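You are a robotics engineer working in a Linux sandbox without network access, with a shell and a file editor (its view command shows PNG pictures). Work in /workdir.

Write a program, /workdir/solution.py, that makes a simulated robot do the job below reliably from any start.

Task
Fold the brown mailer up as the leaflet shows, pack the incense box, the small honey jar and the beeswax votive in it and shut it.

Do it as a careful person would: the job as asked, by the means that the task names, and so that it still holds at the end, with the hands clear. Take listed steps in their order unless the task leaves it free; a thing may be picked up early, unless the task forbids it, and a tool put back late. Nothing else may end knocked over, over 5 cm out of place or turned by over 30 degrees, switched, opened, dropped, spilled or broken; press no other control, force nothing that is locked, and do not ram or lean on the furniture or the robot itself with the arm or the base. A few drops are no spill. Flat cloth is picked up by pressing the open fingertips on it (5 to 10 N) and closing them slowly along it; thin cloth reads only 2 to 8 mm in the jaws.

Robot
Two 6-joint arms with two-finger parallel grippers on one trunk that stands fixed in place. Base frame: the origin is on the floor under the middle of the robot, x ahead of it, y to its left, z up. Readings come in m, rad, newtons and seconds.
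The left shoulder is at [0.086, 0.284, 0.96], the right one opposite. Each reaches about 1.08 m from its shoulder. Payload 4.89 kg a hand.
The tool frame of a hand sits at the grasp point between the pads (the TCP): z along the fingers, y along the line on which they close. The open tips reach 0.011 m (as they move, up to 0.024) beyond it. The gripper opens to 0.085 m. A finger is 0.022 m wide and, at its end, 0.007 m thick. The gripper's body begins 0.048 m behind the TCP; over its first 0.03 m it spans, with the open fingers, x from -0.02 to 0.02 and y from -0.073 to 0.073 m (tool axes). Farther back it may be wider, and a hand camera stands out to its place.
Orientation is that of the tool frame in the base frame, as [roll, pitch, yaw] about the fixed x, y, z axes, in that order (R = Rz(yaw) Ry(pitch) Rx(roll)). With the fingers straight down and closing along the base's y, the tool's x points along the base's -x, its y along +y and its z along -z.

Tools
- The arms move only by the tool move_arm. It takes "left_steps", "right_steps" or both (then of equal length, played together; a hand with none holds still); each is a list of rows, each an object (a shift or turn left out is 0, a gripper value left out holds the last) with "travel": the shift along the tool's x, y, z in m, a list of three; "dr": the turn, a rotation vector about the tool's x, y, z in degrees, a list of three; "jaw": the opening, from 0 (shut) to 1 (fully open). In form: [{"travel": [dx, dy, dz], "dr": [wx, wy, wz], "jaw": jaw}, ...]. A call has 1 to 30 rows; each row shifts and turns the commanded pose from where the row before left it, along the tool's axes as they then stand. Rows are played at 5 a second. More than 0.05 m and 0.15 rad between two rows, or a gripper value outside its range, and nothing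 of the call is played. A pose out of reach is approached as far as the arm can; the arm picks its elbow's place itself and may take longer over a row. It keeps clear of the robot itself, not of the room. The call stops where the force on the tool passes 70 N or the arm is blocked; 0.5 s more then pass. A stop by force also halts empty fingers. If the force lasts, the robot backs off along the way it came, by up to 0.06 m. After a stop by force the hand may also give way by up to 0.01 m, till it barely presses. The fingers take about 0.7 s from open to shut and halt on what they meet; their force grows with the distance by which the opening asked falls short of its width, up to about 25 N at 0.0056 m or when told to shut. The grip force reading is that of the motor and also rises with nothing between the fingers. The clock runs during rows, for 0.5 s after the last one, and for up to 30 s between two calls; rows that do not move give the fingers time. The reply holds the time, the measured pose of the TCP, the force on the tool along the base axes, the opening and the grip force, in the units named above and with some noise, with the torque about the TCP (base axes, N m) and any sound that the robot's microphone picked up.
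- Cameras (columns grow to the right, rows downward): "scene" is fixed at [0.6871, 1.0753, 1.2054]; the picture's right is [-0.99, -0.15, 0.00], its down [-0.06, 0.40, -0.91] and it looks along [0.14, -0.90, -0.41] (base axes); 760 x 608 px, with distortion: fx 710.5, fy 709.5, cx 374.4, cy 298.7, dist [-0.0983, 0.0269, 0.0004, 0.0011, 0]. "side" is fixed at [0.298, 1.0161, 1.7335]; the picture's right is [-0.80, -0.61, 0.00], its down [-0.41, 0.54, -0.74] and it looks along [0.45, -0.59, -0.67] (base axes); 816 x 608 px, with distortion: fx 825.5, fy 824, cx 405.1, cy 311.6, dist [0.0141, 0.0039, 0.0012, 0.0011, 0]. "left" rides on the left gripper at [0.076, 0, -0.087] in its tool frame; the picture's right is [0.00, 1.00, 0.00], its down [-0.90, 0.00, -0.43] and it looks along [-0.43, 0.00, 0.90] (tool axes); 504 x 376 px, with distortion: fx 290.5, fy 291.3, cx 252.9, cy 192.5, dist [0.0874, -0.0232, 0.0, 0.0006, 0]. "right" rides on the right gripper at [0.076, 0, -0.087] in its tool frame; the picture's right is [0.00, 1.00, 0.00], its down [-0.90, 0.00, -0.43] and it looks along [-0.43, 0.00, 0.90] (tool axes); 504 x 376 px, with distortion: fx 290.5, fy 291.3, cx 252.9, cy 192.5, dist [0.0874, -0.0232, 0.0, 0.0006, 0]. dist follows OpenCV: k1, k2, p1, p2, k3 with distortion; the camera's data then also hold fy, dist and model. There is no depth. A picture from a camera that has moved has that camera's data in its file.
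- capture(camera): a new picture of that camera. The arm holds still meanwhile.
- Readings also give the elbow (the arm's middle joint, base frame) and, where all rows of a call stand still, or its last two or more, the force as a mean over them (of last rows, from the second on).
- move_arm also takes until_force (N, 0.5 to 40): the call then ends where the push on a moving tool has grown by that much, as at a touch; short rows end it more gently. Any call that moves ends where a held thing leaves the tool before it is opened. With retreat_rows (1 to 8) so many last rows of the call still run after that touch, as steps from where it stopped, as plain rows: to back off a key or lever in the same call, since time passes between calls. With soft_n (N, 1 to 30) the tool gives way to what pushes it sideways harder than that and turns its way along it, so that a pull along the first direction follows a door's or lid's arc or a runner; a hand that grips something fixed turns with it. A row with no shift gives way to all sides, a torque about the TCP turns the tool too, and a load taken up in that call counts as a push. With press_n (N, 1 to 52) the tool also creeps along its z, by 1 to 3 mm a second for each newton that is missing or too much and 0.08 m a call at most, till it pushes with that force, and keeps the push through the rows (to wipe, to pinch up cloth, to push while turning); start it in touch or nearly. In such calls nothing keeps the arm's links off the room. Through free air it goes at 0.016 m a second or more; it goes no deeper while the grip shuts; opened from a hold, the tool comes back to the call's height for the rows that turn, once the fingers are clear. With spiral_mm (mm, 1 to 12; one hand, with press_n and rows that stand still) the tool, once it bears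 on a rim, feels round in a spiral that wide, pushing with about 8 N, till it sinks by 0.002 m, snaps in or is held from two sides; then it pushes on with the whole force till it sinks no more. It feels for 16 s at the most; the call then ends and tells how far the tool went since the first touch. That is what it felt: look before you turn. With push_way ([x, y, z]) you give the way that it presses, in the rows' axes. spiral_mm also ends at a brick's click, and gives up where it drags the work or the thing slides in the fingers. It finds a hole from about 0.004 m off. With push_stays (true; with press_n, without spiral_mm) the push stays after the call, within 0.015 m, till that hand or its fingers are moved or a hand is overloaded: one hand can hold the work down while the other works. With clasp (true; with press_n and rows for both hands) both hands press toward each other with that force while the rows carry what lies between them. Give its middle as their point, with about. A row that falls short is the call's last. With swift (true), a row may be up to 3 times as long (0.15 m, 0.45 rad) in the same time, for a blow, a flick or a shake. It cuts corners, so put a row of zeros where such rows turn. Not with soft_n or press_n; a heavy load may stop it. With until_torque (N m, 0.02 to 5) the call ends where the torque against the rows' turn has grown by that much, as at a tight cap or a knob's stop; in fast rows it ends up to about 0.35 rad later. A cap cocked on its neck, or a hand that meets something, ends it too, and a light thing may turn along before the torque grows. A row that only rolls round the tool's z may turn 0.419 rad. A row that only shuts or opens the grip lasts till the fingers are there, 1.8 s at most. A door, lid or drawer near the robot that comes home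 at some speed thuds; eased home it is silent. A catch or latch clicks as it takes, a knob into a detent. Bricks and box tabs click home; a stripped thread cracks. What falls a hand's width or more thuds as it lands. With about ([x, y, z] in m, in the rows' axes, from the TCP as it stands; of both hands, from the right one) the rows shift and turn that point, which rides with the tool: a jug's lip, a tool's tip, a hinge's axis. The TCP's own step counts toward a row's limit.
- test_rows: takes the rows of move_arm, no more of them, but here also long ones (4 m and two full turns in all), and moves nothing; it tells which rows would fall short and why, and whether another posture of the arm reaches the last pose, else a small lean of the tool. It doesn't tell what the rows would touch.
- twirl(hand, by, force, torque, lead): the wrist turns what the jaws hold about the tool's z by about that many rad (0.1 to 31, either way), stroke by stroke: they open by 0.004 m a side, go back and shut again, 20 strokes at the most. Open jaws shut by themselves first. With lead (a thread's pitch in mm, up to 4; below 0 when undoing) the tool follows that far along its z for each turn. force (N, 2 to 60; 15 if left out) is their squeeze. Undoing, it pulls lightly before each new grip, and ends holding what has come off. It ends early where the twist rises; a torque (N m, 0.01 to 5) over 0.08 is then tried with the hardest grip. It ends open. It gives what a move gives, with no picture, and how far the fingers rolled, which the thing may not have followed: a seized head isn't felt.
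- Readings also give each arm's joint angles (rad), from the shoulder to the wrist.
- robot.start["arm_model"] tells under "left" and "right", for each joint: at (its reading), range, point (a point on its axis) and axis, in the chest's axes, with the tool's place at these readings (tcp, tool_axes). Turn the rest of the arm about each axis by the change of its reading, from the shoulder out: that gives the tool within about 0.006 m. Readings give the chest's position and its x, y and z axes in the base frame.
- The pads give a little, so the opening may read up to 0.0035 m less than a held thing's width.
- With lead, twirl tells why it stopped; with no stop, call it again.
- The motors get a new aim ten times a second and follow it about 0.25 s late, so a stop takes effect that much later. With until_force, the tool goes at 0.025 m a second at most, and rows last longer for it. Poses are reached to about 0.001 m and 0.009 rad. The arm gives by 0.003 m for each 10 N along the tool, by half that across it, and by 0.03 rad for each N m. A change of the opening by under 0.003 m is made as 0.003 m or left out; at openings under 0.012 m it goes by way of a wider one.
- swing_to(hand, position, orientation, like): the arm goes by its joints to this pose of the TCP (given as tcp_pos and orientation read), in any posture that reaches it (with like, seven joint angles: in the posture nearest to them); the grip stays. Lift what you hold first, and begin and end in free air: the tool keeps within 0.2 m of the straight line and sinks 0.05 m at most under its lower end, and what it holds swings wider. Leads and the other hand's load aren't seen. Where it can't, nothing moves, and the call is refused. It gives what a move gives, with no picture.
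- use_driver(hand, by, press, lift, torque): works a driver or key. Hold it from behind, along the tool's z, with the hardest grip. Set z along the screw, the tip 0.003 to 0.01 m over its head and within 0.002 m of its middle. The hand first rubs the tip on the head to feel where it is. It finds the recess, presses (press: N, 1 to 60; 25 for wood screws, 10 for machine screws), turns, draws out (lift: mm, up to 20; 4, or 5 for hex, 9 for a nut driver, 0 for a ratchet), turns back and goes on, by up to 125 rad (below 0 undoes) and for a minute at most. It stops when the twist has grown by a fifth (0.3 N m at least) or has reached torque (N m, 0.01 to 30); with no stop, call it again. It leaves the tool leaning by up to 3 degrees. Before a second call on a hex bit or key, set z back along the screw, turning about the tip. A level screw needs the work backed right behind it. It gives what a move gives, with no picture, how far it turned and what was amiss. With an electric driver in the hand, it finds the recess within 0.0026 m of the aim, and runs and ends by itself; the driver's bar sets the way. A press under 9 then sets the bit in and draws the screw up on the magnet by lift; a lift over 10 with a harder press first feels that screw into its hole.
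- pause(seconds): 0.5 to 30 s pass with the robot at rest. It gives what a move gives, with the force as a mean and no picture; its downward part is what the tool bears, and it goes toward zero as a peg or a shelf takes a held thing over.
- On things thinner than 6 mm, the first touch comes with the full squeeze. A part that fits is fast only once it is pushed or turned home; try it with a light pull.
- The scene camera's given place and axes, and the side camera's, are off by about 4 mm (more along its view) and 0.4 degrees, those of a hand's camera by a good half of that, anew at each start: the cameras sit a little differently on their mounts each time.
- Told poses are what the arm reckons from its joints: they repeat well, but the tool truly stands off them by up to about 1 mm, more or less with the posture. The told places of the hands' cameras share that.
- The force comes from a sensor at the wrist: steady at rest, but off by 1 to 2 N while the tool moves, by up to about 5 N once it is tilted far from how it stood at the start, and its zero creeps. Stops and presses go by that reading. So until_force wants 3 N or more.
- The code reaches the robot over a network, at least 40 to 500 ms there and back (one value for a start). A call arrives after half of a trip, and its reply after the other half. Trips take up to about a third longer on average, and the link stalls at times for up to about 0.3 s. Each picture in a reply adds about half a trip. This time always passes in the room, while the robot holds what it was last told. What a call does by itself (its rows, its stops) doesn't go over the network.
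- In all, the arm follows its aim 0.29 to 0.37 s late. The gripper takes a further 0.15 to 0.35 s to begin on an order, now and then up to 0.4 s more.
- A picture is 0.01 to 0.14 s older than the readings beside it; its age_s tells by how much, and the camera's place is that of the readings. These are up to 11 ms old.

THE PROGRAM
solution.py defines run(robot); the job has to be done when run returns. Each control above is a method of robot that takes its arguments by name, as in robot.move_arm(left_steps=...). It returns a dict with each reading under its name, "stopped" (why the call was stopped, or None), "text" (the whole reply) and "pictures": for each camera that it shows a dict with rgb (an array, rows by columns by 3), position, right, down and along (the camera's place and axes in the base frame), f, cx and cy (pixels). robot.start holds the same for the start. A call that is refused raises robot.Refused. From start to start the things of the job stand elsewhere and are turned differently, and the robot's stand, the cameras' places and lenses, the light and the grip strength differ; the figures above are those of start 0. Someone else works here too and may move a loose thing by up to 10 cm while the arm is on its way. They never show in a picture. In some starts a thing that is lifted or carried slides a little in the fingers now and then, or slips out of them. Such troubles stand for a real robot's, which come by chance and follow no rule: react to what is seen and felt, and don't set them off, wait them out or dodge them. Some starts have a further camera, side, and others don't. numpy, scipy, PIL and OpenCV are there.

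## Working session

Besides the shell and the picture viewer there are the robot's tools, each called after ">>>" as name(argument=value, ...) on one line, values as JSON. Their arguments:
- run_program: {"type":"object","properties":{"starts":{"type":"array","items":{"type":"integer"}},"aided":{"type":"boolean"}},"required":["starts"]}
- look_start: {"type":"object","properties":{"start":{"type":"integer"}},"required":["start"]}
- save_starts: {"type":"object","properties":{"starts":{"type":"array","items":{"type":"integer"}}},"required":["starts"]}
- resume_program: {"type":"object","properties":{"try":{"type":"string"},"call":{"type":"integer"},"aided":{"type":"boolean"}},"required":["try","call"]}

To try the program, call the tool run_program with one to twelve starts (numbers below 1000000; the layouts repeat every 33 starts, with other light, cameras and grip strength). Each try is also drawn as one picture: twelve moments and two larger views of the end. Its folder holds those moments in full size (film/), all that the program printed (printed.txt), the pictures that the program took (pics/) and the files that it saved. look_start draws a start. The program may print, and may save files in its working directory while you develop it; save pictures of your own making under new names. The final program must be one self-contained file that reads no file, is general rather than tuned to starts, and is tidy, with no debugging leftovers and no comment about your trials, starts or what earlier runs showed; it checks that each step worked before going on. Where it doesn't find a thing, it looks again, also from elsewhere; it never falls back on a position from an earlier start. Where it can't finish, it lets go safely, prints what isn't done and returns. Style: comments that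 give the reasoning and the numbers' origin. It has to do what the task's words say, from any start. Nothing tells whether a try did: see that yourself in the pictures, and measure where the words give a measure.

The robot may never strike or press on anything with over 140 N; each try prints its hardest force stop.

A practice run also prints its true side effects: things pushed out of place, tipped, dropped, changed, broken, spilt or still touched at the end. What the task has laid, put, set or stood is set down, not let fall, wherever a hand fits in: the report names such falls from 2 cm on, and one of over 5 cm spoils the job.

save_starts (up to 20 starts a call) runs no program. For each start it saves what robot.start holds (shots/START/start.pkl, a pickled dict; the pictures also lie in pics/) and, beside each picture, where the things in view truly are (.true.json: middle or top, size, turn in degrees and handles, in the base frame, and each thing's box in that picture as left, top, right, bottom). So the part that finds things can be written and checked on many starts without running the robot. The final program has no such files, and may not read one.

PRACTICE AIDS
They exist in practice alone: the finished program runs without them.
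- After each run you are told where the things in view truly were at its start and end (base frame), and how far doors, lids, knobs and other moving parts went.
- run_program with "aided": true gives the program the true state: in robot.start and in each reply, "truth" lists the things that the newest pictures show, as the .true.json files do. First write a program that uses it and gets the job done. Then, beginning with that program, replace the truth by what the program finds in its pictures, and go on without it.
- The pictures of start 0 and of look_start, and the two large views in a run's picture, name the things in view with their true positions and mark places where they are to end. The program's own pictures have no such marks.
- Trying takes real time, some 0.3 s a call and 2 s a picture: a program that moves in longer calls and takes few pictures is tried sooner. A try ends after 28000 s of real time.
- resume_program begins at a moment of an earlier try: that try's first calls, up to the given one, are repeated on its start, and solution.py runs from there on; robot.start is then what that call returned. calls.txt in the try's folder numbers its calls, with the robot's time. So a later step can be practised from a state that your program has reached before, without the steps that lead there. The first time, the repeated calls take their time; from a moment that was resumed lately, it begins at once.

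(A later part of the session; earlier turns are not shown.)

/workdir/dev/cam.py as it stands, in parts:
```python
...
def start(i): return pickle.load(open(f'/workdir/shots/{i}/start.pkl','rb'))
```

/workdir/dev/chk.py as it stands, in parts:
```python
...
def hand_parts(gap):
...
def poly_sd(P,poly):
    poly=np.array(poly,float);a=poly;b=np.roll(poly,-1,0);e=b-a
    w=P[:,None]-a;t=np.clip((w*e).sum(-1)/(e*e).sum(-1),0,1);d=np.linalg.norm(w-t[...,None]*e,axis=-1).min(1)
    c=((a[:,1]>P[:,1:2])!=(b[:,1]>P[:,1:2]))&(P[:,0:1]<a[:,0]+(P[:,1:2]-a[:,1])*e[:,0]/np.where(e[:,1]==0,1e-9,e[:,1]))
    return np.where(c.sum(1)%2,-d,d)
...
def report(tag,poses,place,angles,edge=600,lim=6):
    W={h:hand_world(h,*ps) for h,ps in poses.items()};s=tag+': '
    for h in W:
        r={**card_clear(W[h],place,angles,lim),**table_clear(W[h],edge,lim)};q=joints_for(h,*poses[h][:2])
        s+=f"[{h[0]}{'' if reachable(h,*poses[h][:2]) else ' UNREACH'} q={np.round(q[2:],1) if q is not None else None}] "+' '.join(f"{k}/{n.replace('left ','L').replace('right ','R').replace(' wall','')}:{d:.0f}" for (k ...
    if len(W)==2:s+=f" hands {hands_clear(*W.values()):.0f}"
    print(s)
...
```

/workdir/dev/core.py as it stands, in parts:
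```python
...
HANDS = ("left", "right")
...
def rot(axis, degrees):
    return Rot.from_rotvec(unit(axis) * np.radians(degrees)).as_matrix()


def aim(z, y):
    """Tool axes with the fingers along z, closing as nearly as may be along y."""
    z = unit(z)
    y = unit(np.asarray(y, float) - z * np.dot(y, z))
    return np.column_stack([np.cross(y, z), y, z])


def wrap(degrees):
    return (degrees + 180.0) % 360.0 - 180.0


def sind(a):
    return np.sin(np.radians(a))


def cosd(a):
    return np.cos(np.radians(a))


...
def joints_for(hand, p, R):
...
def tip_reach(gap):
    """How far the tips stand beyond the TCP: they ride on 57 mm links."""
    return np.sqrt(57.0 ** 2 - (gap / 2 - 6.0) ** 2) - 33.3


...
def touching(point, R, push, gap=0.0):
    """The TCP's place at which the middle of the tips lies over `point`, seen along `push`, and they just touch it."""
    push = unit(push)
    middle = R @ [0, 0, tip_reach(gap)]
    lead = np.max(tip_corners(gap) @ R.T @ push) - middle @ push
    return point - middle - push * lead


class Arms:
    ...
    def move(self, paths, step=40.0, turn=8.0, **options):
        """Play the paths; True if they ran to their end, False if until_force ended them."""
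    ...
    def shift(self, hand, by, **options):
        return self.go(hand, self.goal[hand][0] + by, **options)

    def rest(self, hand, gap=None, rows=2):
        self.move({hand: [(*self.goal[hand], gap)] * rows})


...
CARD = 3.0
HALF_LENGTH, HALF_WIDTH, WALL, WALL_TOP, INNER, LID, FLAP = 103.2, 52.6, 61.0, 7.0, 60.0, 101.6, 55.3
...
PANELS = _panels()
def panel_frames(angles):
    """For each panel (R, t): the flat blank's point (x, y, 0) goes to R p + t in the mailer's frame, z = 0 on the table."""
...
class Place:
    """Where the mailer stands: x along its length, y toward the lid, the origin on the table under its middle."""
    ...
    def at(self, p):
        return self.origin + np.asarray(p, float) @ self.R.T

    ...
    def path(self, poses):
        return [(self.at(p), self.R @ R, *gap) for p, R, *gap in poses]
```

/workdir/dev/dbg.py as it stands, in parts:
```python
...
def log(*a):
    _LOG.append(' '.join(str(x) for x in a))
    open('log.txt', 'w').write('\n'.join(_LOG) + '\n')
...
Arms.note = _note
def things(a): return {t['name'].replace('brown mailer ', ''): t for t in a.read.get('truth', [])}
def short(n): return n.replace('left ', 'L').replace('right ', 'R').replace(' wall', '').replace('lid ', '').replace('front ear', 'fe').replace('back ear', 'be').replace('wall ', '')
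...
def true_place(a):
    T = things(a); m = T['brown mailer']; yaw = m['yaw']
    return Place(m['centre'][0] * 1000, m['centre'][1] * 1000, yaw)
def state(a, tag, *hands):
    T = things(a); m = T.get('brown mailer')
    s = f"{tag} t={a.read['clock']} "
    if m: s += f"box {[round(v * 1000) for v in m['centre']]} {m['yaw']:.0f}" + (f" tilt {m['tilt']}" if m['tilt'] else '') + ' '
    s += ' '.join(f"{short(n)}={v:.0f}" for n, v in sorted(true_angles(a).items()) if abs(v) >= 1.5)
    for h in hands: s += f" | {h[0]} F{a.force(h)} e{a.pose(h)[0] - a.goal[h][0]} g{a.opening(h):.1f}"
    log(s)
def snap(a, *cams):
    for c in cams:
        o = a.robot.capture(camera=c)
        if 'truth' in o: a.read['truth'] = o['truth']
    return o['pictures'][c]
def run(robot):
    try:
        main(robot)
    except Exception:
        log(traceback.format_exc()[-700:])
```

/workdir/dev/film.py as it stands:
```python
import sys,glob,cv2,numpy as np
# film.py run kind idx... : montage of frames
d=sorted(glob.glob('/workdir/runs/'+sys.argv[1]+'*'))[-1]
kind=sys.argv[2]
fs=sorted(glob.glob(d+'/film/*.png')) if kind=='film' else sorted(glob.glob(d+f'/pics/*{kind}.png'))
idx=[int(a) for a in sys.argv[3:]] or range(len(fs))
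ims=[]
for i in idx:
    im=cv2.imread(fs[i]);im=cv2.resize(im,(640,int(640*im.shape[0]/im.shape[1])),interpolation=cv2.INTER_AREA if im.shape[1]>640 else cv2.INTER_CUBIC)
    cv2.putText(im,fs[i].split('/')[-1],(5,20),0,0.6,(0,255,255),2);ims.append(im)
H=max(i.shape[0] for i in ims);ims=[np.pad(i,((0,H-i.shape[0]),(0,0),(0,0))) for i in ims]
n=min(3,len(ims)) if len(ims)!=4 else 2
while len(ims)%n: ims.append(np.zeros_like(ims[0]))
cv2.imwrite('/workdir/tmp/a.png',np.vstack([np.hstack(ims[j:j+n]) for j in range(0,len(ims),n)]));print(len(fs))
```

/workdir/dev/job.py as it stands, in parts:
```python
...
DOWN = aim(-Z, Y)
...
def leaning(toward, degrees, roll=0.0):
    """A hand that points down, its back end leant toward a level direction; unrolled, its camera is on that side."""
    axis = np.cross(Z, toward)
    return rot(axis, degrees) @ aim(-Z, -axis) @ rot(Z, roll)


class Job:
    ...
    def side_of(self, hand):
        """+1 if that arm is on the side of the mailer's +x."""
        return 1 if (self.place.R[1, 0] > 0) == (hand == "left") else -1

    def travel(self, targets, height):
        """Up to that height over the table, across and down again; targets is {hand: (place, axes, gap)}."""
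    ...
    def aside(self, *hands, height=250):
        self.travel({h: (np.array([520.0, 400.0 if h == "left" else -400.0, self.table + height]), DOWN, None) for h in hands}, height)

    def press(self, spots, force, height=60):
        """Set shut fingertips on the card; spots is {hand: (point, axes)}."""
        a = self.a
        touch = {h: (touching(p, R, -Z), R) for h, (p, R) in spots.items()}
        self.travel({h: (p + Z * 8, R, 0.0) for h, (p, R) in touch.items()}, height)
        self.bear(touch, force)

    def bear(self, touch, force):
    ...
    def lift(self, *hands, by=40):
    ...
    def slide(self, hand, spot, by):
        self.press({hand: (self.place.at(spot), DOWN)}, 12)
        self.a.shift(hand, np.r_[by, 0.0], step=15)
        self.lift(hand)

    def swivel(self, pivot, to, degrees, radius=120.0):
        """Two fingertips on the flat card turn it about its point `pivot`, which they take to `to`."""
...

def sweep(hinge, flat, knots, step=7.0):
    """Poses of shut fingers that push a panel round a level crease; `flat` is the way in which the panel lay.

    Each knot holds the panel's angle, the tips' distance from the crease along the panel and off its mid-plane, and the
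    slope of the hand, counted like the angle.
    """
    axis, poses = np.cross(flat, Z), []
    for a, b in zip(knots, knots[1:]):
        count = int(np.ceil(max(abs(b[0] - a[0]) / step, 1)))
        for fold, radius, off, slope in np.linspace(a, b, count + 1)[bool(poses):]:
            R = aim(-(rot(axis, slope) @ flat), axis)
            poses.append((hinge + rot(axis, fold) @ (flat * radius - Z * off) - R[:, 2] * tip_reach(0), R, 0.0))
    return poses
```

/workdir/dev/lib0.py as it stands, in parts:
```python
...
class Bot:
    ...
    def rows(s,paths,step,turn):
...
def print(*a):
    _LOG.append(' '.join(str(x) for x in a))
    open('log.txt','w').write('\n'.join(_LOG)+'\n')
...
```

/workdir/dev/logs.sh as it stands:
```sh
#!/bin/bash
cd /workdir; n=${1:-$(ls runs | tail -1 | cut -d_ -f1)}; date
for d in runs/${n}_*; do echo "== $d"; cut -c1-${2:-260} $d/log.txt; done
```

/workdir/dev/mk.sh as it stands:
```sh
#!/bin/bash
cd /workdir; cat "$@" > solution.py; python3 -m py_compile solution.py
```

```bash
cd /workdir; dev/logs.sh
```

```text
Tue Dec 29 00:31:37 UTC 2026
== runs/011_start16
start t=0.0 box [842, 251, 741] 88 
slid t=12.9 box [776, 155, 742] 85 
swivel 5 t=21.9 box [757, 134, 742] 89 
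held t=28.4 box [757, 134, 742] 89  | l F[-6.6 -1.  23.9] e[-0.2  0.5  9.1] g0.0
   text: 32.0 ["right hand out of reach, approached as far as the arm can: row 14 (row 14: the arm would meet the robot's body; short by 0.034 m and 0.0 rad)"]
Traceback (most recent call last):
  File "solution.py", line 388, in run
    main(robot)
    ~~~~^^^^^^^
  File "solution.py", line 412, in main
    j.travel({'right':(p+P.R@Y*35,R,0)},120);look('ready','left','right')
    ~~~~~~~~^^^^^^^^^^^^^^^^^^^^^^^^^^^^^^^^
  File "solution.py", line 286, in travel
    a.move(paths)
    ~~~~~~^^^^^^^
  File "solution.py", line 167, in move
    raise Trouble(f"the {h} hand ended {off:.0f} mm short")
<run_path>.Trouble: the right hand ended 71 mm short

== runs/011_start6
start t=0.0 box [837, 289, 741] 105 
slid t=13.7 box [775, 172, 742] 102 
swivel -12 t=23.7 box [757, 135, 742] 92 
held t=29.9 box [757, 135, 742] 92  | l F[-6.5  1.  25.4] e[-0.7 -0.2 10.9] g0.0
   text: 33.9 ["right hand out of reach, approached as far as the arm can: row 12 (row 12: the arm would meet the robot's body; short by 0.008 m and 0.0 rad)"]
Traceback (most recent call last):
  File "solution.py", line 388, in run
    main(robot)
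    ~~~~^^^^^^^
  File "solution.py", line 412, in main
    j.travel({'right':(p+P.R@Y*35,R,0)},120);look('ready','left','right')
    ~~~~~~~~^^^^^^^^^^^^^^^^^^^^^^^^^^^^^^^^
  File "solution.py", line 286, in travel
    a.move(paths)
    ~~~~~~^^^^^^^
  File "solution.py", line 167, in move
    raise Trouble(f"the {h} hand ended {off:.0f} mm short")
<run_path>.Trouble: the right hand ended 76 mm short
```

```bash
cd /workdir; cat > dev/e7.py <<'E'
import re
def main(robot):
    a=Arms(robot)
    first=True
    for h in ('right',):
      for z in (720,800,900):
        for slope in (20,30,45,60,90):
            out=[]
            for y in (200,130,60,0,-100,-200):
                R=aim([cosd(slope),0,-sind(slope)],Y)
                p0,R0=a.goal[h];rows=[]
                xs=[620]+list(range(560,280,-10))
                for x in xs:
                    p=np.array([x,y,z+0.]);rows.append({'travel':(R0.T@(p-p0)/1000).tolist(),'dr':Rot.from_matrix(R0.T@R).as_rotvec(degrees=True).tolist()});p0,R0=p,R
                o=robot.test_rows(**{h+'_steps':rows})
                t=o['text']
                if first:log(t[:900],list(o.keys()));first=False
                m=re.search(r'rows? (\d+)',t)
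                out.append(f"{y}:{xs[int(m.group(1))-1] if m else '-'}{'b' if 'body' in t else ''}")
            log(z,slope,' '.join(out))
    log(robot.start['clock'],robot.pause(seconds=0.5)['clock'])
E
dev/mk.sh dev/core.py dev/job.py dev/dbg.py dev/e7.py
```

```text
(no output)
```

>>> run_program(starts=[16], aided=true)

```text
start 16: the program ran to its end; ended at 13 s after 91 calls; force stops 0; side effects: none; picture: runs/012_start16/film.png
truly, at the start (base frame, m): brown mailer middle [0.842, 0.251, 0.741], turned 88.0 degrees; incense box middle [0.714, -0.174, 0.753], turned -66.0 degrees; brown mailer inside top [0.838, 0.251, 0.743], turned 88.0 degrees; small honey jar middle [0.924, 0.436, 0.759], turned -161.0 degrees; beeswax votive middle [0.735, 0.456, 0.756], turned -122.0 degrees; brown mailer right lid wing middle [0.682, 0.371, 0.741], turned to 0.0 degrees (shut 90.0, open 0.0); brown mailer left lid wing middle [0.674, 0.143, 0.741], turned to 0.0 degrees (shut 90.0, open 0.0); brown mailer right back ear middle [0.766, 0.377, 0.741], turned to 0.0 degrees (shut 90.0, open 0.0); brown mailer left back ear middle [0.756, 0.131, 0.741], turned to 0.0 degrees (shut 90.0, open 0.0); brown mailer tuck flap middle [0.6, 0.26, 0.741], turned to -0.0 degrees (shut 90.0, open 0.0); brown mailer right inner wall middle [0.85, 0.452, 0.741], turned to 0.0 degrees (shut 90.0, open 0.0); brown mailer right wall top middle [0.849, 0.419, 0.741], turned to 0.0 degrees (shut 90.0, open 0.0); brown mailer lid middle [0.678, 0.257, 0.741], turned to -0.0 degrees (shut 90.0, open 0.0); brown mailer left inner wall middle [0.835, 0.05, 0.741], turned to 0.0 degrees (shut 90.0, open 0.0); brown mailer right outer wall middle [0.848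, 0.385, 0.741], turned to -0.0 degrees (shut 90.0, open 0.0); brown mailer left wall top middle [0.836, 0.083, 0.741], turned to 0.0 degrees (shut 90.0, open 0.0)
truly, at the end (base frame, m): brown mailer middle [0.842, 0.251, 0.741], turned 88.0 degrees; incense box middle [0.714, -0.174, 0.753], turned -66.0 degrees; brown mailer inside top [0.838, 0.251, 0.743], turned 88.0 degrees; small honey jar middle [0.924, 0.436, 0.759], turned -161.0 degrees; beeswax votive middle [0.735, 0.456, 0.756], turned -122.0 degrees; brown mailer right lid wing middle [0.682, 0.371, 0.741], turned to 0.0 degrees (shut 90.0, open 0.0); brown mailer left lid wing middle [0.674, 0.143, 0.741], turned to 0.0 degrees (shut 90.0, open 0.0); brown mailer right back ear middle [0.766, 0.377, 0.741], turned to 0.0 degrees (shut 90.0, open 0.0); brown mailer left back ear middle [0.756, 0.131, 0.741], turned to 0.0 degrees (shut 90.0, open 0.0); brown mailer tuck flap middle [0.6, 0.26, 0.741], turned to -0.0 degrees (shut 90.0, open 0.0); brown mailer right inner wall middle [0.85, 0.452, 0.741], turned to 0.0 degrees (shut 90.0, open 0.0); brown mailer right wall top middle [0.849, 0.419, 0.741], turned to 0.0 degrees (shut 90.0, open 0.0); brown mailer lid middle [0.678, 0.257, 0.741], turned to -0.0 degrees (shut 90.0, open 0.0); brown mailer left inner wall middle [0.835, 0.05, 0.741], turned to 0.0 degrees (shut 90.0, open 0.0); brown mailer right outer wall middle [0.848, 0.385, 0.741], turned to -0.0 degrees (shut 90.0, open 0.0); brown mailer left wall top middle [0.836, 0.083, 0.741], turned to 0.0 degrees (shut 90.0, open 0.0)
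truly, parts that move: brown mailer right lid wing turns from 90 (shut) to 0 (open) degrees: 0 at the start, 0 to 0 on the way, 0 at the end; brown mailer left lid wing turns from 90 (shut) to 0 (open) degrees: 0 at the start, 0 to 0 on the way, 0 at the end; brown mailer right back ear turns from 90 (shut) to 0 (open) degrees: 0 at the start, 0 to 0 on the way, 0 at the end; brown mailer left back ear turns from 90 (shut) to 0 (open) degrees: 0 at the start, 0 to 0 on the way, 0 at the end; brown mailer tuck flap turns from 90 (shut) to 0 (open) degrees: -0 at the start, -0 to -0 on the way, -0 at the end; brown mailer right inner wall turns from 90 (shut) to 0 (open) degrees: 0 at the start, 0 to 0 on the way, 0 at the end; brown mailer right wall top turns from 90 (shut) to 0 (open) degrees: 0 at the start, 0 to 0 on the way, 0 at the end; brown mailer lid turns from 90 (shut) to 0 (open) degrees: -0 at the start, -0 to -0 on the way, -0 at the end
```

```bash
cd /workdir; dev/logs.sh "" 900; python3 dev/film.py 011_start16 film 11
```

```text
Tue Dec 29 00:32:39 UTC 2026
== runs/012_start16
right hand would fall short: row 13, 14, 15, 16, 17, 18, 19, 20, 21, 22, 23, 24, 25, 26, 27, 28, 29 (row 13: the arm would meet the robot's body; short by 0.007 m and 0.0 rad; no clear posture reaches the last pose from here) ['stopped', 'text', 'right hand would fall short', 'truth', 'pictures']
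720 20 200:450b 130:450b 60:450b 0:450b -100:450b -200:500
720 30 200:450b 130:460b 60:460b 0:460b -100:460b -200:470b
720 45 200:390b 130:410b 60:420b 0:430b -100:440b -200:450b
720 60 200:320 130:290b 60:290b 0:290b -100:290b -200:340b
720 90 200:- 130:- 60:- 0:- -100:- -200:-
800 20 200:460b 130:460b 60:460b 0:460b -100:460b -200:470b
800 30 200:420 130:420b 60:440b 0:450b -100:460b -200:460b
800 45 200:390 130:- 60:- 0:- -100:- -200:350b
800 60 200:320 130:- 60:- 0:- -100:- -200:340b
800 90 200:- 130:- 60:- 0:- -100:- -200:-
900 20 200:450 130:350b 60:310b 0:290b -100:- -200:360b
900 30 200:430 130:- 60:- 0:- -100:- -200:360b
900 45 200:340 130:- 60:- 0:- -100:- -200:360b
900 60 200:- 130:- 60:- 0:- -100:- -200:-
900 90 200:- 130:- 60:- 0:- -100:- -200:-
0.0 12.6
12
```

```bash
cd /workdir
cat > dev/e6.py <<'E'
def main(robot):
    j=Job(robot);a=j.a
    def look(tag,*h):
        state(a,tag,*h);j.place=true_place(a)
    look('start')
    C=np.array([0,25,3.]);goal=np.array([772,100.])
    j.aside('right')
    j.slide('left',C,(goal-j.place.at(C)[:2])*1.1);look('slid')
    j.swivel(C,goal,-40);look('swivel -40')
    for k in range(3):
        d=wrap(90-j.place.yaw)
        if abs(d)<3 and k:break
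        j.swivel(C,goal,np.clip(d,-75,75));look(f'swivel {d:.0f}')
    P=j.place
    Rh=leaning(-P.R@X,36)
    j.press({'right':(P.at([-140,-24,3]),Rh)},25,height=100);look('held','right')
    hinge=np.array([-20,HALF_WIDTH,1.5])
    K=[(-3,211,18,30),(30,204,12.5,30),(65,200,10,30),(100,85,10,62),(130,80,9,80),(150,80,6,85),(168,80,3,90)]
    p,R,_=P.path(sweep(hinge,Y,K[:2]))[0]
    j.travel({'left':(p+P.R@Y*25,R,0)},120);look('ready','left','right')
    for k in range(len(K)-1):
        a.move({'left':P.path(sweep(hinge,Y,K[k:k+2]))},step=20);look(f'fold {K[k+1]}','left','right')
    snap(a,'scene')
    a.move({'left':P.path(sweep(hinge,Y,[K[-1],K[-3],(75,80,12,45)]))},step=20);look('back','left','right')
    j.lift('right',by=10);look('free');snap(a,'scene')
E
dev/mk.sh dev/core.py dev/job.py dev/dbg.py dev/e6.py
```

```text
(no output)
```

>>> run_program(starts=[16], aided=true)

```text
start 16: the program ran to its end; ended at 70 s after 39 calls; force stops 0; side effects: none; picture: runs/013_start16/film.png
truly, at the start (base frame, m): brown mailer middle [0.842, 0.251, 0.741], turned 88.0 degrees; incense box middle [0.714, -0.174, 0.753], turned -66.0 degrees; brown mailer inside top [0.838, 0.251, 0.743], turned 88.0 degrees; small honey jar middle [0.924, 0.436, 0.759], turned -161.0 degrees; beeswax votive middle [0.735, 0.456, 0.756], turned -122.0 degrees; brown mailer right lid wing middle [0.682, 0.371, 0.741], turned to 0.0 degrees (shut 90.0, open 0.0); brown mailer left lid wing middle [0.674, 0.143, 0.741], turned to 0.0 degrees (shut 90.0, open 0.0); brown mailer right back ear middle [0.766, 0.377, 0.741], turned to 0.0 degrees (shut 90.0, open 0.0); brown mailer left back ear middle [0.756, 0.131, 0.741], turned to 0.0 degrees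 (shut 90.0, open 0.0); brown mailer tuck flap middle [0.6, 0.26, 0.741], turned to -0.0 degrees (shut 90.0, open 0.0); brown mailer right inner wall middle [0.85, 0.452, 0.741], turned to 0.0 degrees (shut 90.0, open 0.0); brown mailer right wall top middle [0.849, 0.419, 0.741], turned to 0.0 degrees (shut 90.0, open 0.0); brown mailer lid middle [0.678, 0.257, 0.741], turned to -0.0 degrees (shut 90.0, open 0.0); brown mailer left inner wall middle [0.835, 0.05, 0.741], turned to 0.0 degrees (shut 90.0, open 0.0); brown mailer right outer wall middle [0.848, 0.385, 0.741], turned to -0.0 degrees (shut 90.0, open 0.0); brown mailer left wall top middle [0.836, 0.083, 0.741], turned to 0.0 degrees (shut 90.0, open 0.0)
truly, at the end (base frame, m): brown mailer middle [0.806, 0.101, 0.741], turned 86.0 degrees; incense box middle [0.714, -0.174, 0.753], turned -66.0 degrees; brown mailer inside top [0.802, 0.101, 0.743], turned 86.0 degrees; small honey jar middle [0.924, 0.436, 0.759], turned -161.0 degrees; beeswax votive middle [0.735, 0.456, 0.756], turned -122.0 degrees; brown mailer left wall top middle [0.794, -0.067, 0.742], turned to 0.4 degrees (shut 90.0, open 0.0); brown mailer left outer wall middle [0.796, -0.033, 0.741], turned to -0.0 degrees (shut 90.0, open 0.0); brown mailer lid middle [0.749, 0.105, 0.852], turned to 15.6 degrees (shut 90.0, open 0.0); brown mailer left inner wall middle [0.792, -0.1, 0.742], turned to 0.1 degrees (shut 90.0, open 0.0); brown mailer left front ear middle [0.878, -0.028, 0.742], turned to 1.4 degrees (shut 90.0, open 0.0); brown mailer back wall middle [0.748, 0.105, 0.772], turned to 80.7 degrees (shut 90.0, open 0.0); brown mailer left back ear middle [0.736, -0.017, 0.77], turned to -10.1 degrees (shut 90.0, open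 0.0); brown mailer left lid wing middle [0.741, -0.01, 0.852], turned to 0.0 degrees (shut 90.0, open 0.0); brown mailer tuck flap middle [0.758, 0.104, 0.93], turned to 1.2 degrees (shut 90.0, open 0.0); brown mailer right lid wing middle [0.757, 0.219, 0.853], turned to 0.0 degrees (shut 90.0, open 0.0); brown mailer right back ear middle [0.753, 0.227, 0.77], turned to -10.1 degrees (shut 90.0, open 0.0)
truly, parts that move: brown mailer right lid wing turns from 90 (shut) to 0 (open) degrees: 0 at the start, 0 to 0 on the way, 0 at the end; brown mailer left lid wing turns from 90 (shut) to 0 (open) degrees: 0 at the start, 0 to 0 on the way, 0 at the end; brown mailer right back ear turns from 90 (shut) to 0 (open) degrees: 0 at the start, -10.1 to 0.1 on the way, -10.1 at the end; brown mailer left back ear turns from 90 (shut) to 0 (open) degrees: 0 at the start, -20.9 to 0.1 on the way, -10.1 at the end; brown mailer tuck flap turns from 90 (shut) to 0 (open) degrees: -0 at the start, -0 to 3.4 on the way, 1.2 at the end; brown mailer right inner wall turns from 90 (shut) to 0 (open) degrees: 0 at the start, 0 to 0 on the way, 0 at the end; brown mailer right wall top turns from 90 (shut) to 0 (open) degrees: 0 at the start, 0 to 0.1 on the way, 0.1 at the end; brown mailer lid turns from 90 (shut) to 0 (open) degrees: -0 at the start, -0 to 36.1 on the way, 15.6 at the end
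```

```bash
cd /workdir; dev/logs.sh; python3 dev/film.py 013 scene 1 2
```

```text
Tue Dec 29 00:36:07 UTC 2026
== runs/013_start16
start t=0.0 box [842, 251, 741] 88 
slid t=13.0 box [808, 118, 742] 86 
swivel -40 t=24.8 box [796, 90, 742] 56 
swivel 34 t=32.7 box [797, 99, 742] 85 
swivel 5 t=40.0 box [798, 99, 742] 88 
held t=46.2 box [798, 100, 742] 88  | r F[-8.5 -1.7 23.7] e[-0.3 -0.7 10. ] g0.0
ready t=49.8 box [798, 100, 742] 88  | l F[-0.4  2.7  0.6] e[-0.6  0.6 -0.4] g0.0 | r F[-8.7 -1.8 23.8] e[-0.3 -0.7 10. ] g0.0
fold (30, 204, 12.5, 30) t=52.9 box [799, 100, 744] 88 tilt 1 back=20 lid=12 tuck flap=3 | l F[-0.9  2.6 -1.4] e[-0.8  0.8 -1. ] g0.0 | r F[-7.8 -1.4 23.2] e[-0.1 -0.5 10. ] g0.0
fold (65, 200, 10, 30) t=56.7 box [800, 100, 744] 88 tilt 1 back=56 lid=12 tuck flap=3 | l F[-1.5  2.5 -0.1] e[-0.6  0.7 -0.6] g0.0 | r F[-7. -1. 23.] e[-0.  -0.4 10. ] g0.0
fold (100, 85, 10, 62) t=59.7 box [800, 100, 742] 88 back=98 lid=6 | l F[-1.5  1.1  0.9] e[-0.1  0.7 -0.1] g0.0 | r F[-7.1 -0.6 23.5] e[ 0.1 -0.4 10. ] g0.0
fold (130, 80, 9, 80) t=61.6 box [800, 100, 742] 88 back=128 lid=5 | l F[-1.8  0.3  0.4] e[ 0.4  1.2 -0.2] g0.0 | r F[-7.1 -1.  23.1] e[ 0.1 -0.4 10. ] g0.0
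fold (150, 80, 6, 85) t=63.3 box [803, 100, 742] 87 back=140 Lbe=-6 lid=21 | l F[-4.9  1.7  6.4] e[-0.7  1.1  2.4] g0.0 | r F[-4.9 -0.7 22.5] e[ 0.6 -0.2 10. ] g0.0
fold (168, 80, 3, 90) t=64.8 box [806, 101, 741] 86 back=147 Lbe=-19 lid=36 | l F[-11.1   4.3  26.3] e[-1.8  0.4 13.8] g0.0 | r F[-2.1  0.3 20.7] e[ 0.9 -0.1 10.1] g0.0
back t=68.8 box [806, 101, 742] 86 back=81 Lbe=-10 lid=16 Rbe=-10 | l F[0.6 2.1 0.2] e[ 0.4  1.  -0.1] g0.0 | r F[-3.6 -0.4 22.6] e[ 1.  -0.2 10. ] g0.0
free t=70.0 box [806, 101, 741] 86 back=81 Lbe=-10 lid=16 Rbe=-10
3
```

View /workdir/tmp/a.png

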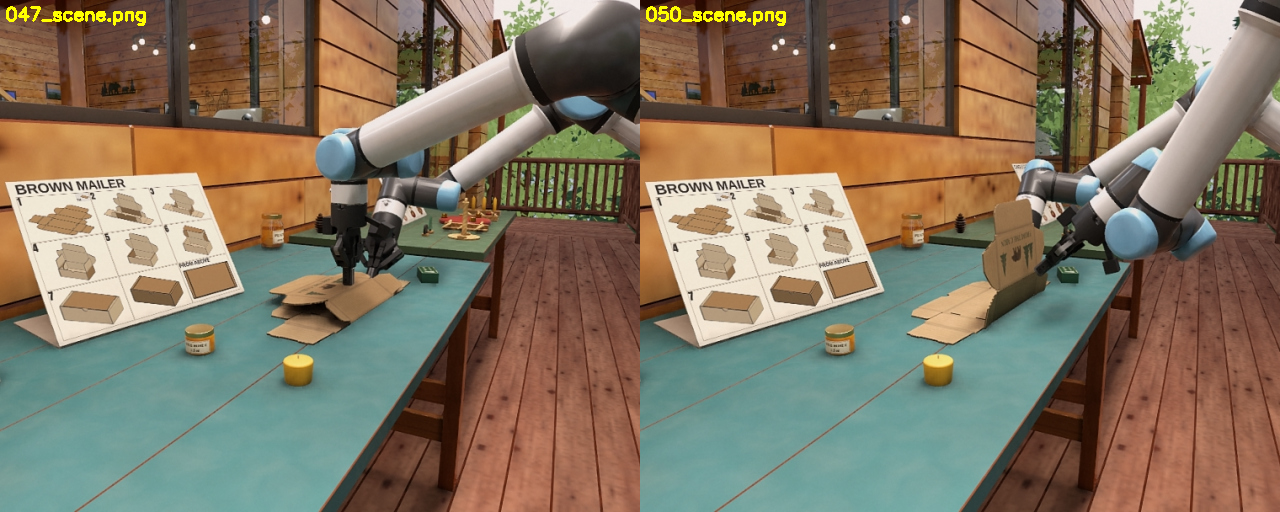

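```bash
cd /workdir; tail -3 runs/013_start16/calls.txt | cut -c1-150; cat > dev/e8.py <<'E'
def main(robot):
    j=Job(robot);a=j.a
    def look(tag,*h):
        state(a,tag,*h);j.place=true_place(a)
    look('start');P=j.place
    Rh=leaning(-P.R@X,36)
    j.bear({'right':(touching(P.at([-140,-24,3]),Rh,-Z),Rh)},25);look('held','right')
    hinge=np.array([-20,HALF_WIDTH,1.5])
    mv=lambda *K:a.move({'left':P.path(sweep(hinge,Y,list(K)))},step=20)
    k0=(70,80,12,45);k1=(70,45,12,40)
    mv(k0,k1)
    def kn(f):
        s=min(90,f-35);return (f,45,1.5+11*cosd(f-s),s)
    mv(k1,kn(75));look('75','left')
    last=75
    for f in (90,105,120,130,136):
        mv(kn(last),kn(f));last=f;a.rest('left');look(f,'left')
    a.read.update(robot.pause(seconds=25));look('paused','left')
    for f in (120,105,90,70):
        mv(kn(last),kn(f));last=f;a.rest('left');look(f,'left')
    for k in range(3):
        mv(kn(70),kn(136));look('136','left');mv(kn(136),kn(70));look('70','left')
    for f in (136,140,144,148,70):
        mv(kn(last),kn(f));last=f;a.rest('left');look(f,'left')
E
dev/mk.sh dev/core.py dev/job.py dev/dbg.py dev/e8.py
```

```text
37 68.8 s move_arm
38 70.0 s move_arm
39 70.1 s capture
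```

>>> resume_program(try="013_start16", call=38, aided=true)

```text
start 16: the program ran to its end; ended at 159 s after 40 calls; force stops 0; side effects: gift left side is still touched; picture: runs/014_start16/film.png
truly, at the start (base frame, m): brown mailer middle [0.842, 0.251, 0.741], turned 88.0 degrees; incense box middle [0.714, -0.174, 0.753], turned -66.0 degrees; brown mailer inside top [0.838, 0.251, 0.743], turned 88.0 degrees; small honey jar middle [0.924, 0.436, 0.759], turned -161.0 degrees; beeswax votive middle [0.735, 0.456, 0.756], turned -122.0 degrees; brown mailer right lid wing middle [0.682, 0.371, 0.741], turned to 0.0 degrees (shut 90.0, open 0.0); brown mailer left lid wing middle [0.674, 0.143, 0.741], turned to 0.0 degrees (shut 90.0, open 0.0); brown mailer right back ear middle [0.766, 0.377, 0.741], turned to 0.0 degrees (shut 90.0, open 0.0); brown mailer left back ear middle [0.756, 0.131, 0.741], turned to 0.0 degrees (shut 90.0, open 0.0); brown mailer tuck flap middle [0.6, 0.26, 0.741], turned to -0.0 degrees (shut 90.0, open 0.0); brown mailer right inner wall middle [0.85, 0.452, 0.741], turned to 0.0 degrees (shut 90.0, open 0.0); brown mailer right wall top middle [0.849, 0.419, 0.741], turned to 0.0 degrees (shut 90.0, open 0.0); brown mailer lid middle [0.678, 0.257, 0.741], turned to -0.0 degrees (shut 90.0, open 0.0); brown mailer left inner wall middle [0.835, 0.05, 0.741], turned to 0.0 degrees (shut 90.0, open 0.0); brown mailer right outer wall middle [0.848, 0.385, 0.741], turned to -0.0 degrees (shut 90.0, open 0.0); brown mailer left wall top middle [0.836, 0.083, 0.741], turned to 0.0 degrees (shut 90.0, open 0.0)
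truly, at the end (base frame, m): brown mailer middle [0.81, 0.102, 0.742], turned 85.0 degrees; incense box middle [0.714, -0.174, 0.753], turned -66.0 degrees; brown mailer inside top [0.806, 0.102, 0.743], turned 85.0 degrees; small honey jar middle [0.924, 0.436, 0.759], turned -161.0 degrees; beeswax votive middle [0.735, 0.456, 0.756], turned -122.0 degrees; brown mailer left wall top middle [0.795, -0.066, 0.741], turned to 0.5 degrees (shut 90.0, open 0.0); brown mailer left outer wall middle [0.798, -0.032, 0.741], turned to -0.0 degrees (shut 90.0, open 0.0); brown mailer back wall middle [0.754, 0.106, 0.772], turned to 83.7 degrees (shut 90.0, open 0.0); brown mailer left inner wall middle [0.792, -0.099, 0.742], turned to 0.1 degrees (shut 90.0, open 0.0); brown mailer left front ear middle [0.88, -0.028, 0.742], turned to 1.3 degrees (shut 90.0, open 0.0); brown mailer lid middle [0.758, 0.106, 0.853], turned to 14.5 degrees (shut 90.0, open 0.0); brown mailer left back ear middle [0.74, -0.015, 0.77], turned to -10.1 degrees (shut 90.0, open 0.0); brown mailer left lid wing middle [0.748, -0.008, 0.853], turned to 0.0 degrees (shut 90.0, open 0.0); brown mailer tuck flap middle [0.769, 0.105, 0.929], turned to 1.2 degrees (shut 90.0, open 0.0); brown mailer right back ear middle [0.761, 0.229, 0.77], turned to -10.1 degrees (shut 90.0, open 0.0); brown mailer right lid wing middle [0.768, 0.22, 0.853], turned to 0.0 degrees (shut 90.0, open 0.0)
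truly, parts that move: brown mailer right lid wing turns from 90 (shut) to 0 (open) degrees: 0 at the start, 0 to 0 on the way, 0 at the end; brown mailer left lid wing turns from 90 (shut) to 0 (open) degrees: 0 at the start, 0 to 0 on the way, 0 at the end; brown mailer right back ear turns from 90 (shut) to 0 (open) degrees: 0 at the start, -20.8 to 0.1 on the way, -10.1 at the end; brown mailer left back ear turns from 90 (shut) to 0 (open) degrees: 0 at the start, -20.9 to 0.1 on the way, -10.1 at the end; brown mailer tuck flap turns from 90 (shut) to 0 (open) degrees: -0 at the start, -0 to 3.4 on the way, 1.2 at the end; brown mailer right inner wall turns from 90 (shut) to 0 (open) degrees: 0 at the start, 0 to 0 on the way, 0 at the end; brown mailer right wall top turns from 90 (shut) to 0 (open) degrees: 0 at the start, 0 to 0.1 on the way, 0.1 at the end; brown mailer lid turns from 90 (shut) to 0 (open) degrees: -0 at the start, -0 to 36.1 on the way, 14.5 at the end
```

```bash
cd /workdir; dev/logs.sh
```

```text
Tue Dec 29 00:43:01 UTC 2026
== runs/014_start16
start t=70.0 box [806, 101, 741] 86 back=81 Lbe=-10 lid=16 Rbe=-10
held t=73.6 box [806, 101, 742] 86 back=81 Lbe=-10 lid=16 | r F[-6.9 -3.7 26.1] e[ 0.2 -0.9 12.3] g0.0
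75 t=76.1 box [806, 101, 742] 86 back=81 Lbe=-10 lid=16 Rbe=-10 | l F[-0.4  2.7 -0.1] e[-0.2 -0.1  0. ] g0.0
90 t=78.8 box [806, 101, 742] 86 back=91 Lbe=-10 lid=15 Rbe=-10 | l F[-0.9  2.1 -0.7] e[ 0.2  0.3 -0.3] g0.0
105 t=81.5 box [806, 101, 742] 86 back=106 Lbe=-10 lid=15 Rbe=-10 | l F[-0.8  1.6 -0.3] e[ 0.4  0.  -0.2] g0.0
120 t=84.2 box [806, 101, 742] 86 back=120 Lbe=-10 lid=15 | l F[-2.   0.9 -0.5] e[ 0.1  0.1 -0. ] g0.0
130 t=86.7 box [806, 101, 742] 86 back=130 Lbe=-10 lid=15 | l F[-1.6  0.1  0.6] e[-0.4  0.2  0.2] g0.0
136 t=89.0 box [807, 101, 742] 86 back=136 Lbe=-10 lid=15 Rbe=-10 | l F[-1.7  0.8  0.4] e[ 0.3  0.2 -0.3] g0.0
paused t=114.6 box [807, 101, 742] 86 back=136 Lbe=-10 lid=15 Rbe=-10 | l F[-0.9  1.1  1. ] e[ 0.4  0.2 -0.2] g0.0
120 t=117.3 box [807, 101, 742] 86 back=119 Lbe=-10 lid=15 | l F[-1.3  1.3 -0.3] e[-0.2  0.4 -0. ] g0.0
105 t=120.0 box [807, 101, 742] 86 back=105 Lbe=-10 lid=15 Rbe=-10 | l F[-0.4  1.4 -0.3] e[ 0.5  0.2 -0.1] g0.0
90 t=122.7 box [807, 101, 742] 86 back=90 Lbe=-10 lid=15 Rbe=-10 | l F[-0.4  1.5  0.1] e[ 0.1 -0.1 -0.6] g0.0
70 t=125.4 box [807, 101, 742] 86 back=81 Lbe=-10 lid=15 Rbe=-10 | l F[0.6 2.2 0.4] e[ 1.   0.4 -0.4] g0.0
136 t=128.5 box [807, 101, 742] 86 back=136 Lbe=-10 lid=15 Rbe=-10 | l F[-1.5  1.4  0.4] e[ 0.3 -0.  -0.1] g0.0
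70 t=131.4 box [807, 101, 742] 86 back=81 Lbe=-10 lid=15 Rbe=-10 | l F[0.2 2.7 0.6] e[ 0.5  0.2 -0.3] g0.0
136 t=134.4 box [807, 101, 742] 86 back=136 Lbe=-10 lid=15 Rbe=-10 | l F[-1.3  1.4  1.4] e[ 0.6  0.2 -0.4] g0.0
70 t=137.3 box [807, 101, 742] 86 back=81 Lbe=-10 lid=15 Rbe=-10 | l F[0.5 2.9 0.5] e[ 0.7 -0.2 -0.4] g0.0
136 t=140.3 box [808, 101, 742] 86 back=136 Lbe=-10 lid=14 Rbe=-10 | l F[-1.4  0.9  1.1] e[ 0.7 -0.  -0.9] g0.0
70 t=143.2 box [808, 101, 742] 86 back=81 Lbe=-10 lid=14 Rbe=-10 | l F[0.5 2.6 1. ] e[ 0.2 -0.  -0.9] g0.0
136 t=147.3 box [808, 101, 742] 86 back=137 Lbe=-10 lid=14 Rbe=-10 | l F[-2.6  1.6  0.1] e[ 0.7  0.4 -1.1] g0.0
140 t=149.6 box [808, 101, 742] 86 back=140 Lbe=-12 lid=14 Rbe=-12 | l F[-3.2  2.2  1.1] e[ 0.2  0.  -1. ] g0.0
144 t=151.9 box [808, 101, 742] 85 back=143 Lbe=-17 lid=14 Rbe=-17 | l F[-4.3  2.5  2.9] e[-0.3  0.4 -0.5] g0.0
148 t=154.2 box [810, 102, 742] 85 back=145 Lbe=-21 lid=14 Rbe=-21 | l F[-5.6  2.8  4.2] e[-0.2  0.3  1.2] g0.0
70 t=158.7 box [810, 102, 742] 85 back=84 Lbe=-10 lid=14 Rbe=-10 | l F[-0.4  1.9  0.8] e[ 0.3  0.2 -1.6] g0.0
```

```bash
cd /workdir
cat >> dev/chk.py <<'E'
_C={}
def coarse(gap):
    gap=round(gap)
    if gap not in _C:
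        out={}
        for k,P in hand_parts(gap).items():
            _,i=np.unique(np.round(P/4.5),axis=0,return_index=True);out[k]=P[i]
        t=tip_reach(gap);F=np.vstack([out.pop('f+'),out.pop('f-')]);tip=F[:,2]>t-22
        _C[gap]=(F[tip],np.vstack([F[~tip]]+list(out.values())))
    return _C[gap]
def clear(p,R,gap,angle_sets,skip=(),lim=25,table=True,edge_y=None):
    """least clearance (mailer frame) of the hand from the card; the tips may touch the panels in skip"""
    tips,rest=(P@R.T+p for P in coarse(gap));best=(lim,'')
    for angles in angle_sets:
        for n,(Q,t) in panel_frames(angles).items():
            L=((rest if n in skip else np.vstack([tips,rest]))-t)@Q;poly=np.array(PANELS[n][3])
            L=L[(abs(L[:,2])<best[0]+1.5)&(L[:,:2]>poly.min(0)-lim).all(1)&(L[:,:2]<poly.max(0)+lim).all(1)] if best[0]>3 else L[(abs(L[:,2])<4.5)&(L[:,:2]>poly.min(0)-3).all(1)&(L[:,:2]<poly.max(0)+3).all(1)]
            if not len(L):continue
            s=poly_sd(L[:,:2],poly);d=np.hypot(np.maximum(s,0),np.maximum(abs(L[:,2])-1.5,0)).min()
            if d<1.5 and (abs(L[:,2])<3).any():d=min(d,s[abs(L[:,2])<3].min())
            if d<best[0]:best=(d,n)
    if table:
        d=rest[:,2] if edge_y is None else np.maximum(rest[:,2],edge_y-rest[:,1])
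        if d.min()<best[0]:best=(d.min(),'table')
    return best
def heading(a):return np.array([cosd(a),sind(a),0])
E
cat > tmp/t5.py <<'E'
exec(open('dev/core.py').read());exec(open('dev/chk.py').read());exec(open('dev/job.py').read())
import itertools,time
B={'back wall':84,'lid':6,'left back ear':-10,'right back ear':-10}
sets=[{**B,'front wall':f} for f in(110,130,146)]
res=[];t0=time.time()
for x,y,az,lean,roll in itertools.product((70,88),(14,22),(0,-15,-30),(20,35,48),(0,90,-90)):
    R=leaning(heading(az),lean,roll);p=touching(np.array([x,y,3.]),R,-Z)
    c=clear(p,R,0,sets,skip=('base','right outer wall'));res.append((round(c[0],1),c[1],x,y,az,lean,roll))
for r in sorted(res)[::-1][:12]:print(r)
print(time.time()-t0)
E
python3 tmp/t5.py
```

```text
(np.float64(7.6), 'right front ear', 88, 22, 0, 48, 90)
(np.float64(7.6), 'right front ear', 88, 22, 0, 48, -90)
(np.float64(5.2), 'right lid wing', 70, 22, 0, 48, -90)
(np.float64(2.2), 'right front ear', 88, 14, 0, 35, -90)
(np.float64(2.1), 'right front ear', 88, 22, -15, 35, -90)
(np.float64(2.0), 'right lid wing', 88, 22, 0, 35, -90)
(np.float64(2.0), 'right front ear', 88, 22, -30, 20, -90)
(np.float64(1.3), 'right lid wing', 88, 22, -15, 35, 90)
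(np.float64(1.0), 'right front ear', 88, 14, 0, 48, 90)
(np.float64(1.0), 'right front ear', 88, 14, 0, 48, -90)
(np.float64(0.6), 'right lid wing', 70, 22, 0, 48, 90)
(np.float64(-0.4), 'right front ear', 70, 22, -15, 35, -90)
1.2100331783294678
```

```bash
cd /workdir; python3 - <<'E'
s=open('dev/job.py').read()
s=s[:s.index('def sweep')].rstrip()+'''

    def hands(self):
        """The nearer arm, which gets the longer reaches, and the other one."""
        return HANDS if self.place.origin[1] >= 0 else HANDS[::-1]

    def hold_flap(self, hand, y, force=25):
        s = self.side_of(hand)
        self.press({hand: (self.place.at([s * 140, y, CARD]), leaning(self.place.R @ X * s, 36))}, force, height=100)

    def fold_wall(self, pusher, hinge, flat, knots, back):
        P, a = self.place, self.a
        path = P.path(sweep(hinge, flat, knots))
        p, R, _ = path[0]
        self.travel({pusher: (p + P.R @ flat * 25, R, 0.0)}, 100)
        a.move({pusher: path}, step=20)
        self.note("over", *HANDS)
        a.move({pusher: P.path(sweep(hinge, flat, [knots[-1], *back]))}, step=20)
        a.shift(pusher, -a.goal[pusher][1][:, 2] * 50)

    def raise_back_wall(self):
        pusher, holder = self.hands()
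        self.hold_flap(holder, -24)
        s = self.side_of(holder)
        knots = [(-3, 211, 18, 30, 20), (30, 204, 12.5, 30, 20), (55, 200, 11, 30, 20), (85, 85, 10, 50, 20),
                 on_wall(110, 20), on_wall(130, 20), on_wall(146, 20)]
        self.fold_wall(pusher, np.array([0, HALF_WIDTH, CARD / 2]), Y, [(*k[:4], k[4] * s) for k in knots],
                       [on_wall(110, 20 * s), on_wall(72, 20 * s)])
        self.lift(holder)

    def raise_front_wall(self):
        pusher, holder = self.hands()
        self.hold_flap(holder, 8, 28)
        s = self.side_of(holder)
        knots = [(-8, 56, 17, 30, 70), (30, 50, 12.5, 30, 70), (70, 47, 11, 35, 65), on_wall(110, 45), on_wall(130, 30), on_wall(146, 30)]
        self.fold_wall(pusher, np.array([0, -HALF_WIDTH, CARD / 2]), -Y, [(*k[:4], k[4] * s) for k in knots],
                       [on_wall(110, 30 * s), on_wall(70, 30 * s)])
        self.lift(holder)

    def turn_by_flap(self, hand, goal, lean=0.0):
        """Take the upright tuck flap from above and turn the blank on the table to that place."""
        P, a = self.place, self.a
        grip = np.array([0.0, HALF_WIDTH + 6 + lean, 198.0])
        turn = wrap(goal.yaw - P.yaw)
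        options = [(roll, t) for roll in (90, -90) for t in (turn, turn - np.sign(turn) * 360)]

        def poses(roll, t):
            return [(P.at(grip) + (goal.at(grip) - P.at(grip)) * k, rot(Z, P.yaw + t * k + roll + 90) @ DOWN) for k in np.linspace(0, 1, 13)]
        roll, t = min(options, key=lambda o: max(abs(joints_for(hand, *ps)[5]) for ps in poses(*o)) + abs(o[1]) / 360)
        path = poses(roll, t)
        self.travel({hand: (*path[0], 85.0)}, 270)
        a.move({hand: [(*path[0], g) for g in (40, 10, 0, 0, 0)]})
        self.note("gripped", hand)
        a.move({hand: path})
        self.note("turned", hand)
        a.move({hand: [(*path[-1], g) for g in (20, 60, 60)]})
        a.shift(hand, Z * 60)

    def note(self, tag, *hands):
        pass


def on_wall(fold, x):
    slope = min(88.0, fold - 35.0)
    return fold, 45.0, CARD / 2 + 11 * cosd(fold - slope), slope, x


def sweep(hinge, flat, knots, step=7.0):
    """Poses of shut fingers that push a panel round a level crease; `flat` is the way in which the panel lay.

    Each knot holds the panel's angle, the tips' distance from the crease along the panel and off its mid-plane, the
    slope of the hand, counted like the angle, and the tips' x.
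    """
    axis, poses = np.cross(flat, Z), []
    for a, b in zip(knots, knots[1:]):
        count = int(np.ceil(max(abs(b[0] - a[0]) / step, 1)))
        for fold, radius, off, slope, x in np.linspace(a, b, count + 1)[int(bool(poses)):]:
            R = aim(-(rot(axis, slope) @ flat), axis)
            poses.append((hinge + X * x + rot(axis, fold) @ (flat * radius - Z * off) - R[:, 2] * tip_reach(0), R, 0.0))
    return poses
'''
open('dev/job.py','w').write(s)
d=open('dev/dbg.py').read()
d=d.replace("def run(robot):","""def _jnote(self,tag,*h): state(self.a,tag,*h)
Job.note=_jnote
def _look(self,tag='',*h):
    state(self.a,tag,*h);self.place=true_place(self.a);return self.place
Job.look=_look
def run(robot):""").replace('''s = f"{tag} t={a.read['clock']} "''','''s = f"{tag} #{a.robot.n} t={a.read['clock']} "''').replace("        main(robot)","        main(Counted(robot))").replace("def things(a)","""class Counted:
    def __init__(s,r): s.r=r;s.n=0;s.start=r.start;s.Refused=r.Refused
    def __getattr__(s,k):
        f=getattr(s.r,k)
        def g(**kw):
            s.n+=1;return f(**kw)
        return g
def things(a)""")
open('dev/dbg.py','w').write(d)
E
cat > tmp/t4.py <<'E'
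exec(open('dev/core.py').read());exec(open('dev/chk.py').read());exec(open('dev/job.py').read())
np.set_printoptions(precision=1,suppress=True)
P=Place(622,100,-90)
K=[(-8, 56, 17, 30, 70), (30, 50, 12.5, 30, 70), (70, 47, 11, 35, 65), on_wall(110, 45), on_wall(130, 30), on_wall(146, 30)]
path=P.path(sweep(np.array([0,-HALF_WIDTH,1.5]),-Y,K,step=100))
Rh=leaning(-Y,36);hold=(touching(P.at([140,8,3]),Rh,-Z),Rh,0)
for k,ps in zip(K,path):
    report(f'{k[0]:.0f}',{'left':ps,'right':hold},P,{'back wall':84,'lid':6,'front wall':max(0,k[0])},598,lim=12)
E
python3 tmp/t4.py
cat > dev/e6.py <<'E'
def main(robot):
    j=Job(robot);a=j.a
    j.look('start')
    j.raise_back_wall();j.look('back');
    j.aside('right')
    j.turn_by_flap('left',Place(622,100,-90));j.look('B')
    j.raise_front_wall();j.look('front');snap(a,'scene')
E
dev/mk.sh dev/core.py dev/job.py dev/dbg.py dev/e6.py; grep -n " 40.0 s" runs/013_start16/calls.txt
```

```text
-8: [l q=[2.1 4.1 2.2 0.4]] f+/front:5 f-/front:5 [r q=[ 1.8  2.7  1.  -1.4]] f+/Router:-0 f+/Rwall top:12 f-/Router:-0 f-/Rwall top:12 f+/table:3 f-/table:3  hands 119
30: [l q=[2.1 4.  2.2 0.4]] f+/front:0 f-/front:0 [r q=[ 1.8  2.7  1.  -1.4]] f+/Router:-0 f+/Rwall top:12 f-/Router:-0 f-/Rwall top:12 f+/table:3 f-/table:3  hands 111
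70: [l q=[2.1 3.8 2.1 0.4]] f+/front:2 f-/front:2 [r q=[ 1.8  2.7  1.  -1.4]] f+/Router:-0 f+/Rwall top:12 f-/Router:-0 f-/Rwall top:12 f+/table:3 f-/table:3  hands 98
110: [l q=[1.9 2.7 1.7 0.4]] f+/front:1 f-/front:1 [r q=[ 1.8  2.7  1.  -1.4]] f+/Router:-0 f+/Rwall top:12 f-/Router:-0 f-/Rwall top:12 f+/table:3 f-/table:3  hands 70
130: [l q=[1.8 2.4 1.6 0.4]] f+/front:1 f-/front:1 [r q=[ 1.8  2.7  1.  -1.4]] f+/Router:-0 f+/Rwall top:12 f-/Router:-0 f-/Rwall top:12 f+/table:3 f-/table:3  hands 66
146: [l q=[1.7 2.4 1.6 0.4]] f+/front:1 f-/front:1 [r q=[ 1.8  2.7  1.  -1.4]] f+/Rfront ear:8 f+/Router:-0 f+/Rwall top:12 f-/Router:-0 f-/Rwall top:12 f+/table:3 f-/table:3  hands 65
25:25 40.0 s move_arm
```

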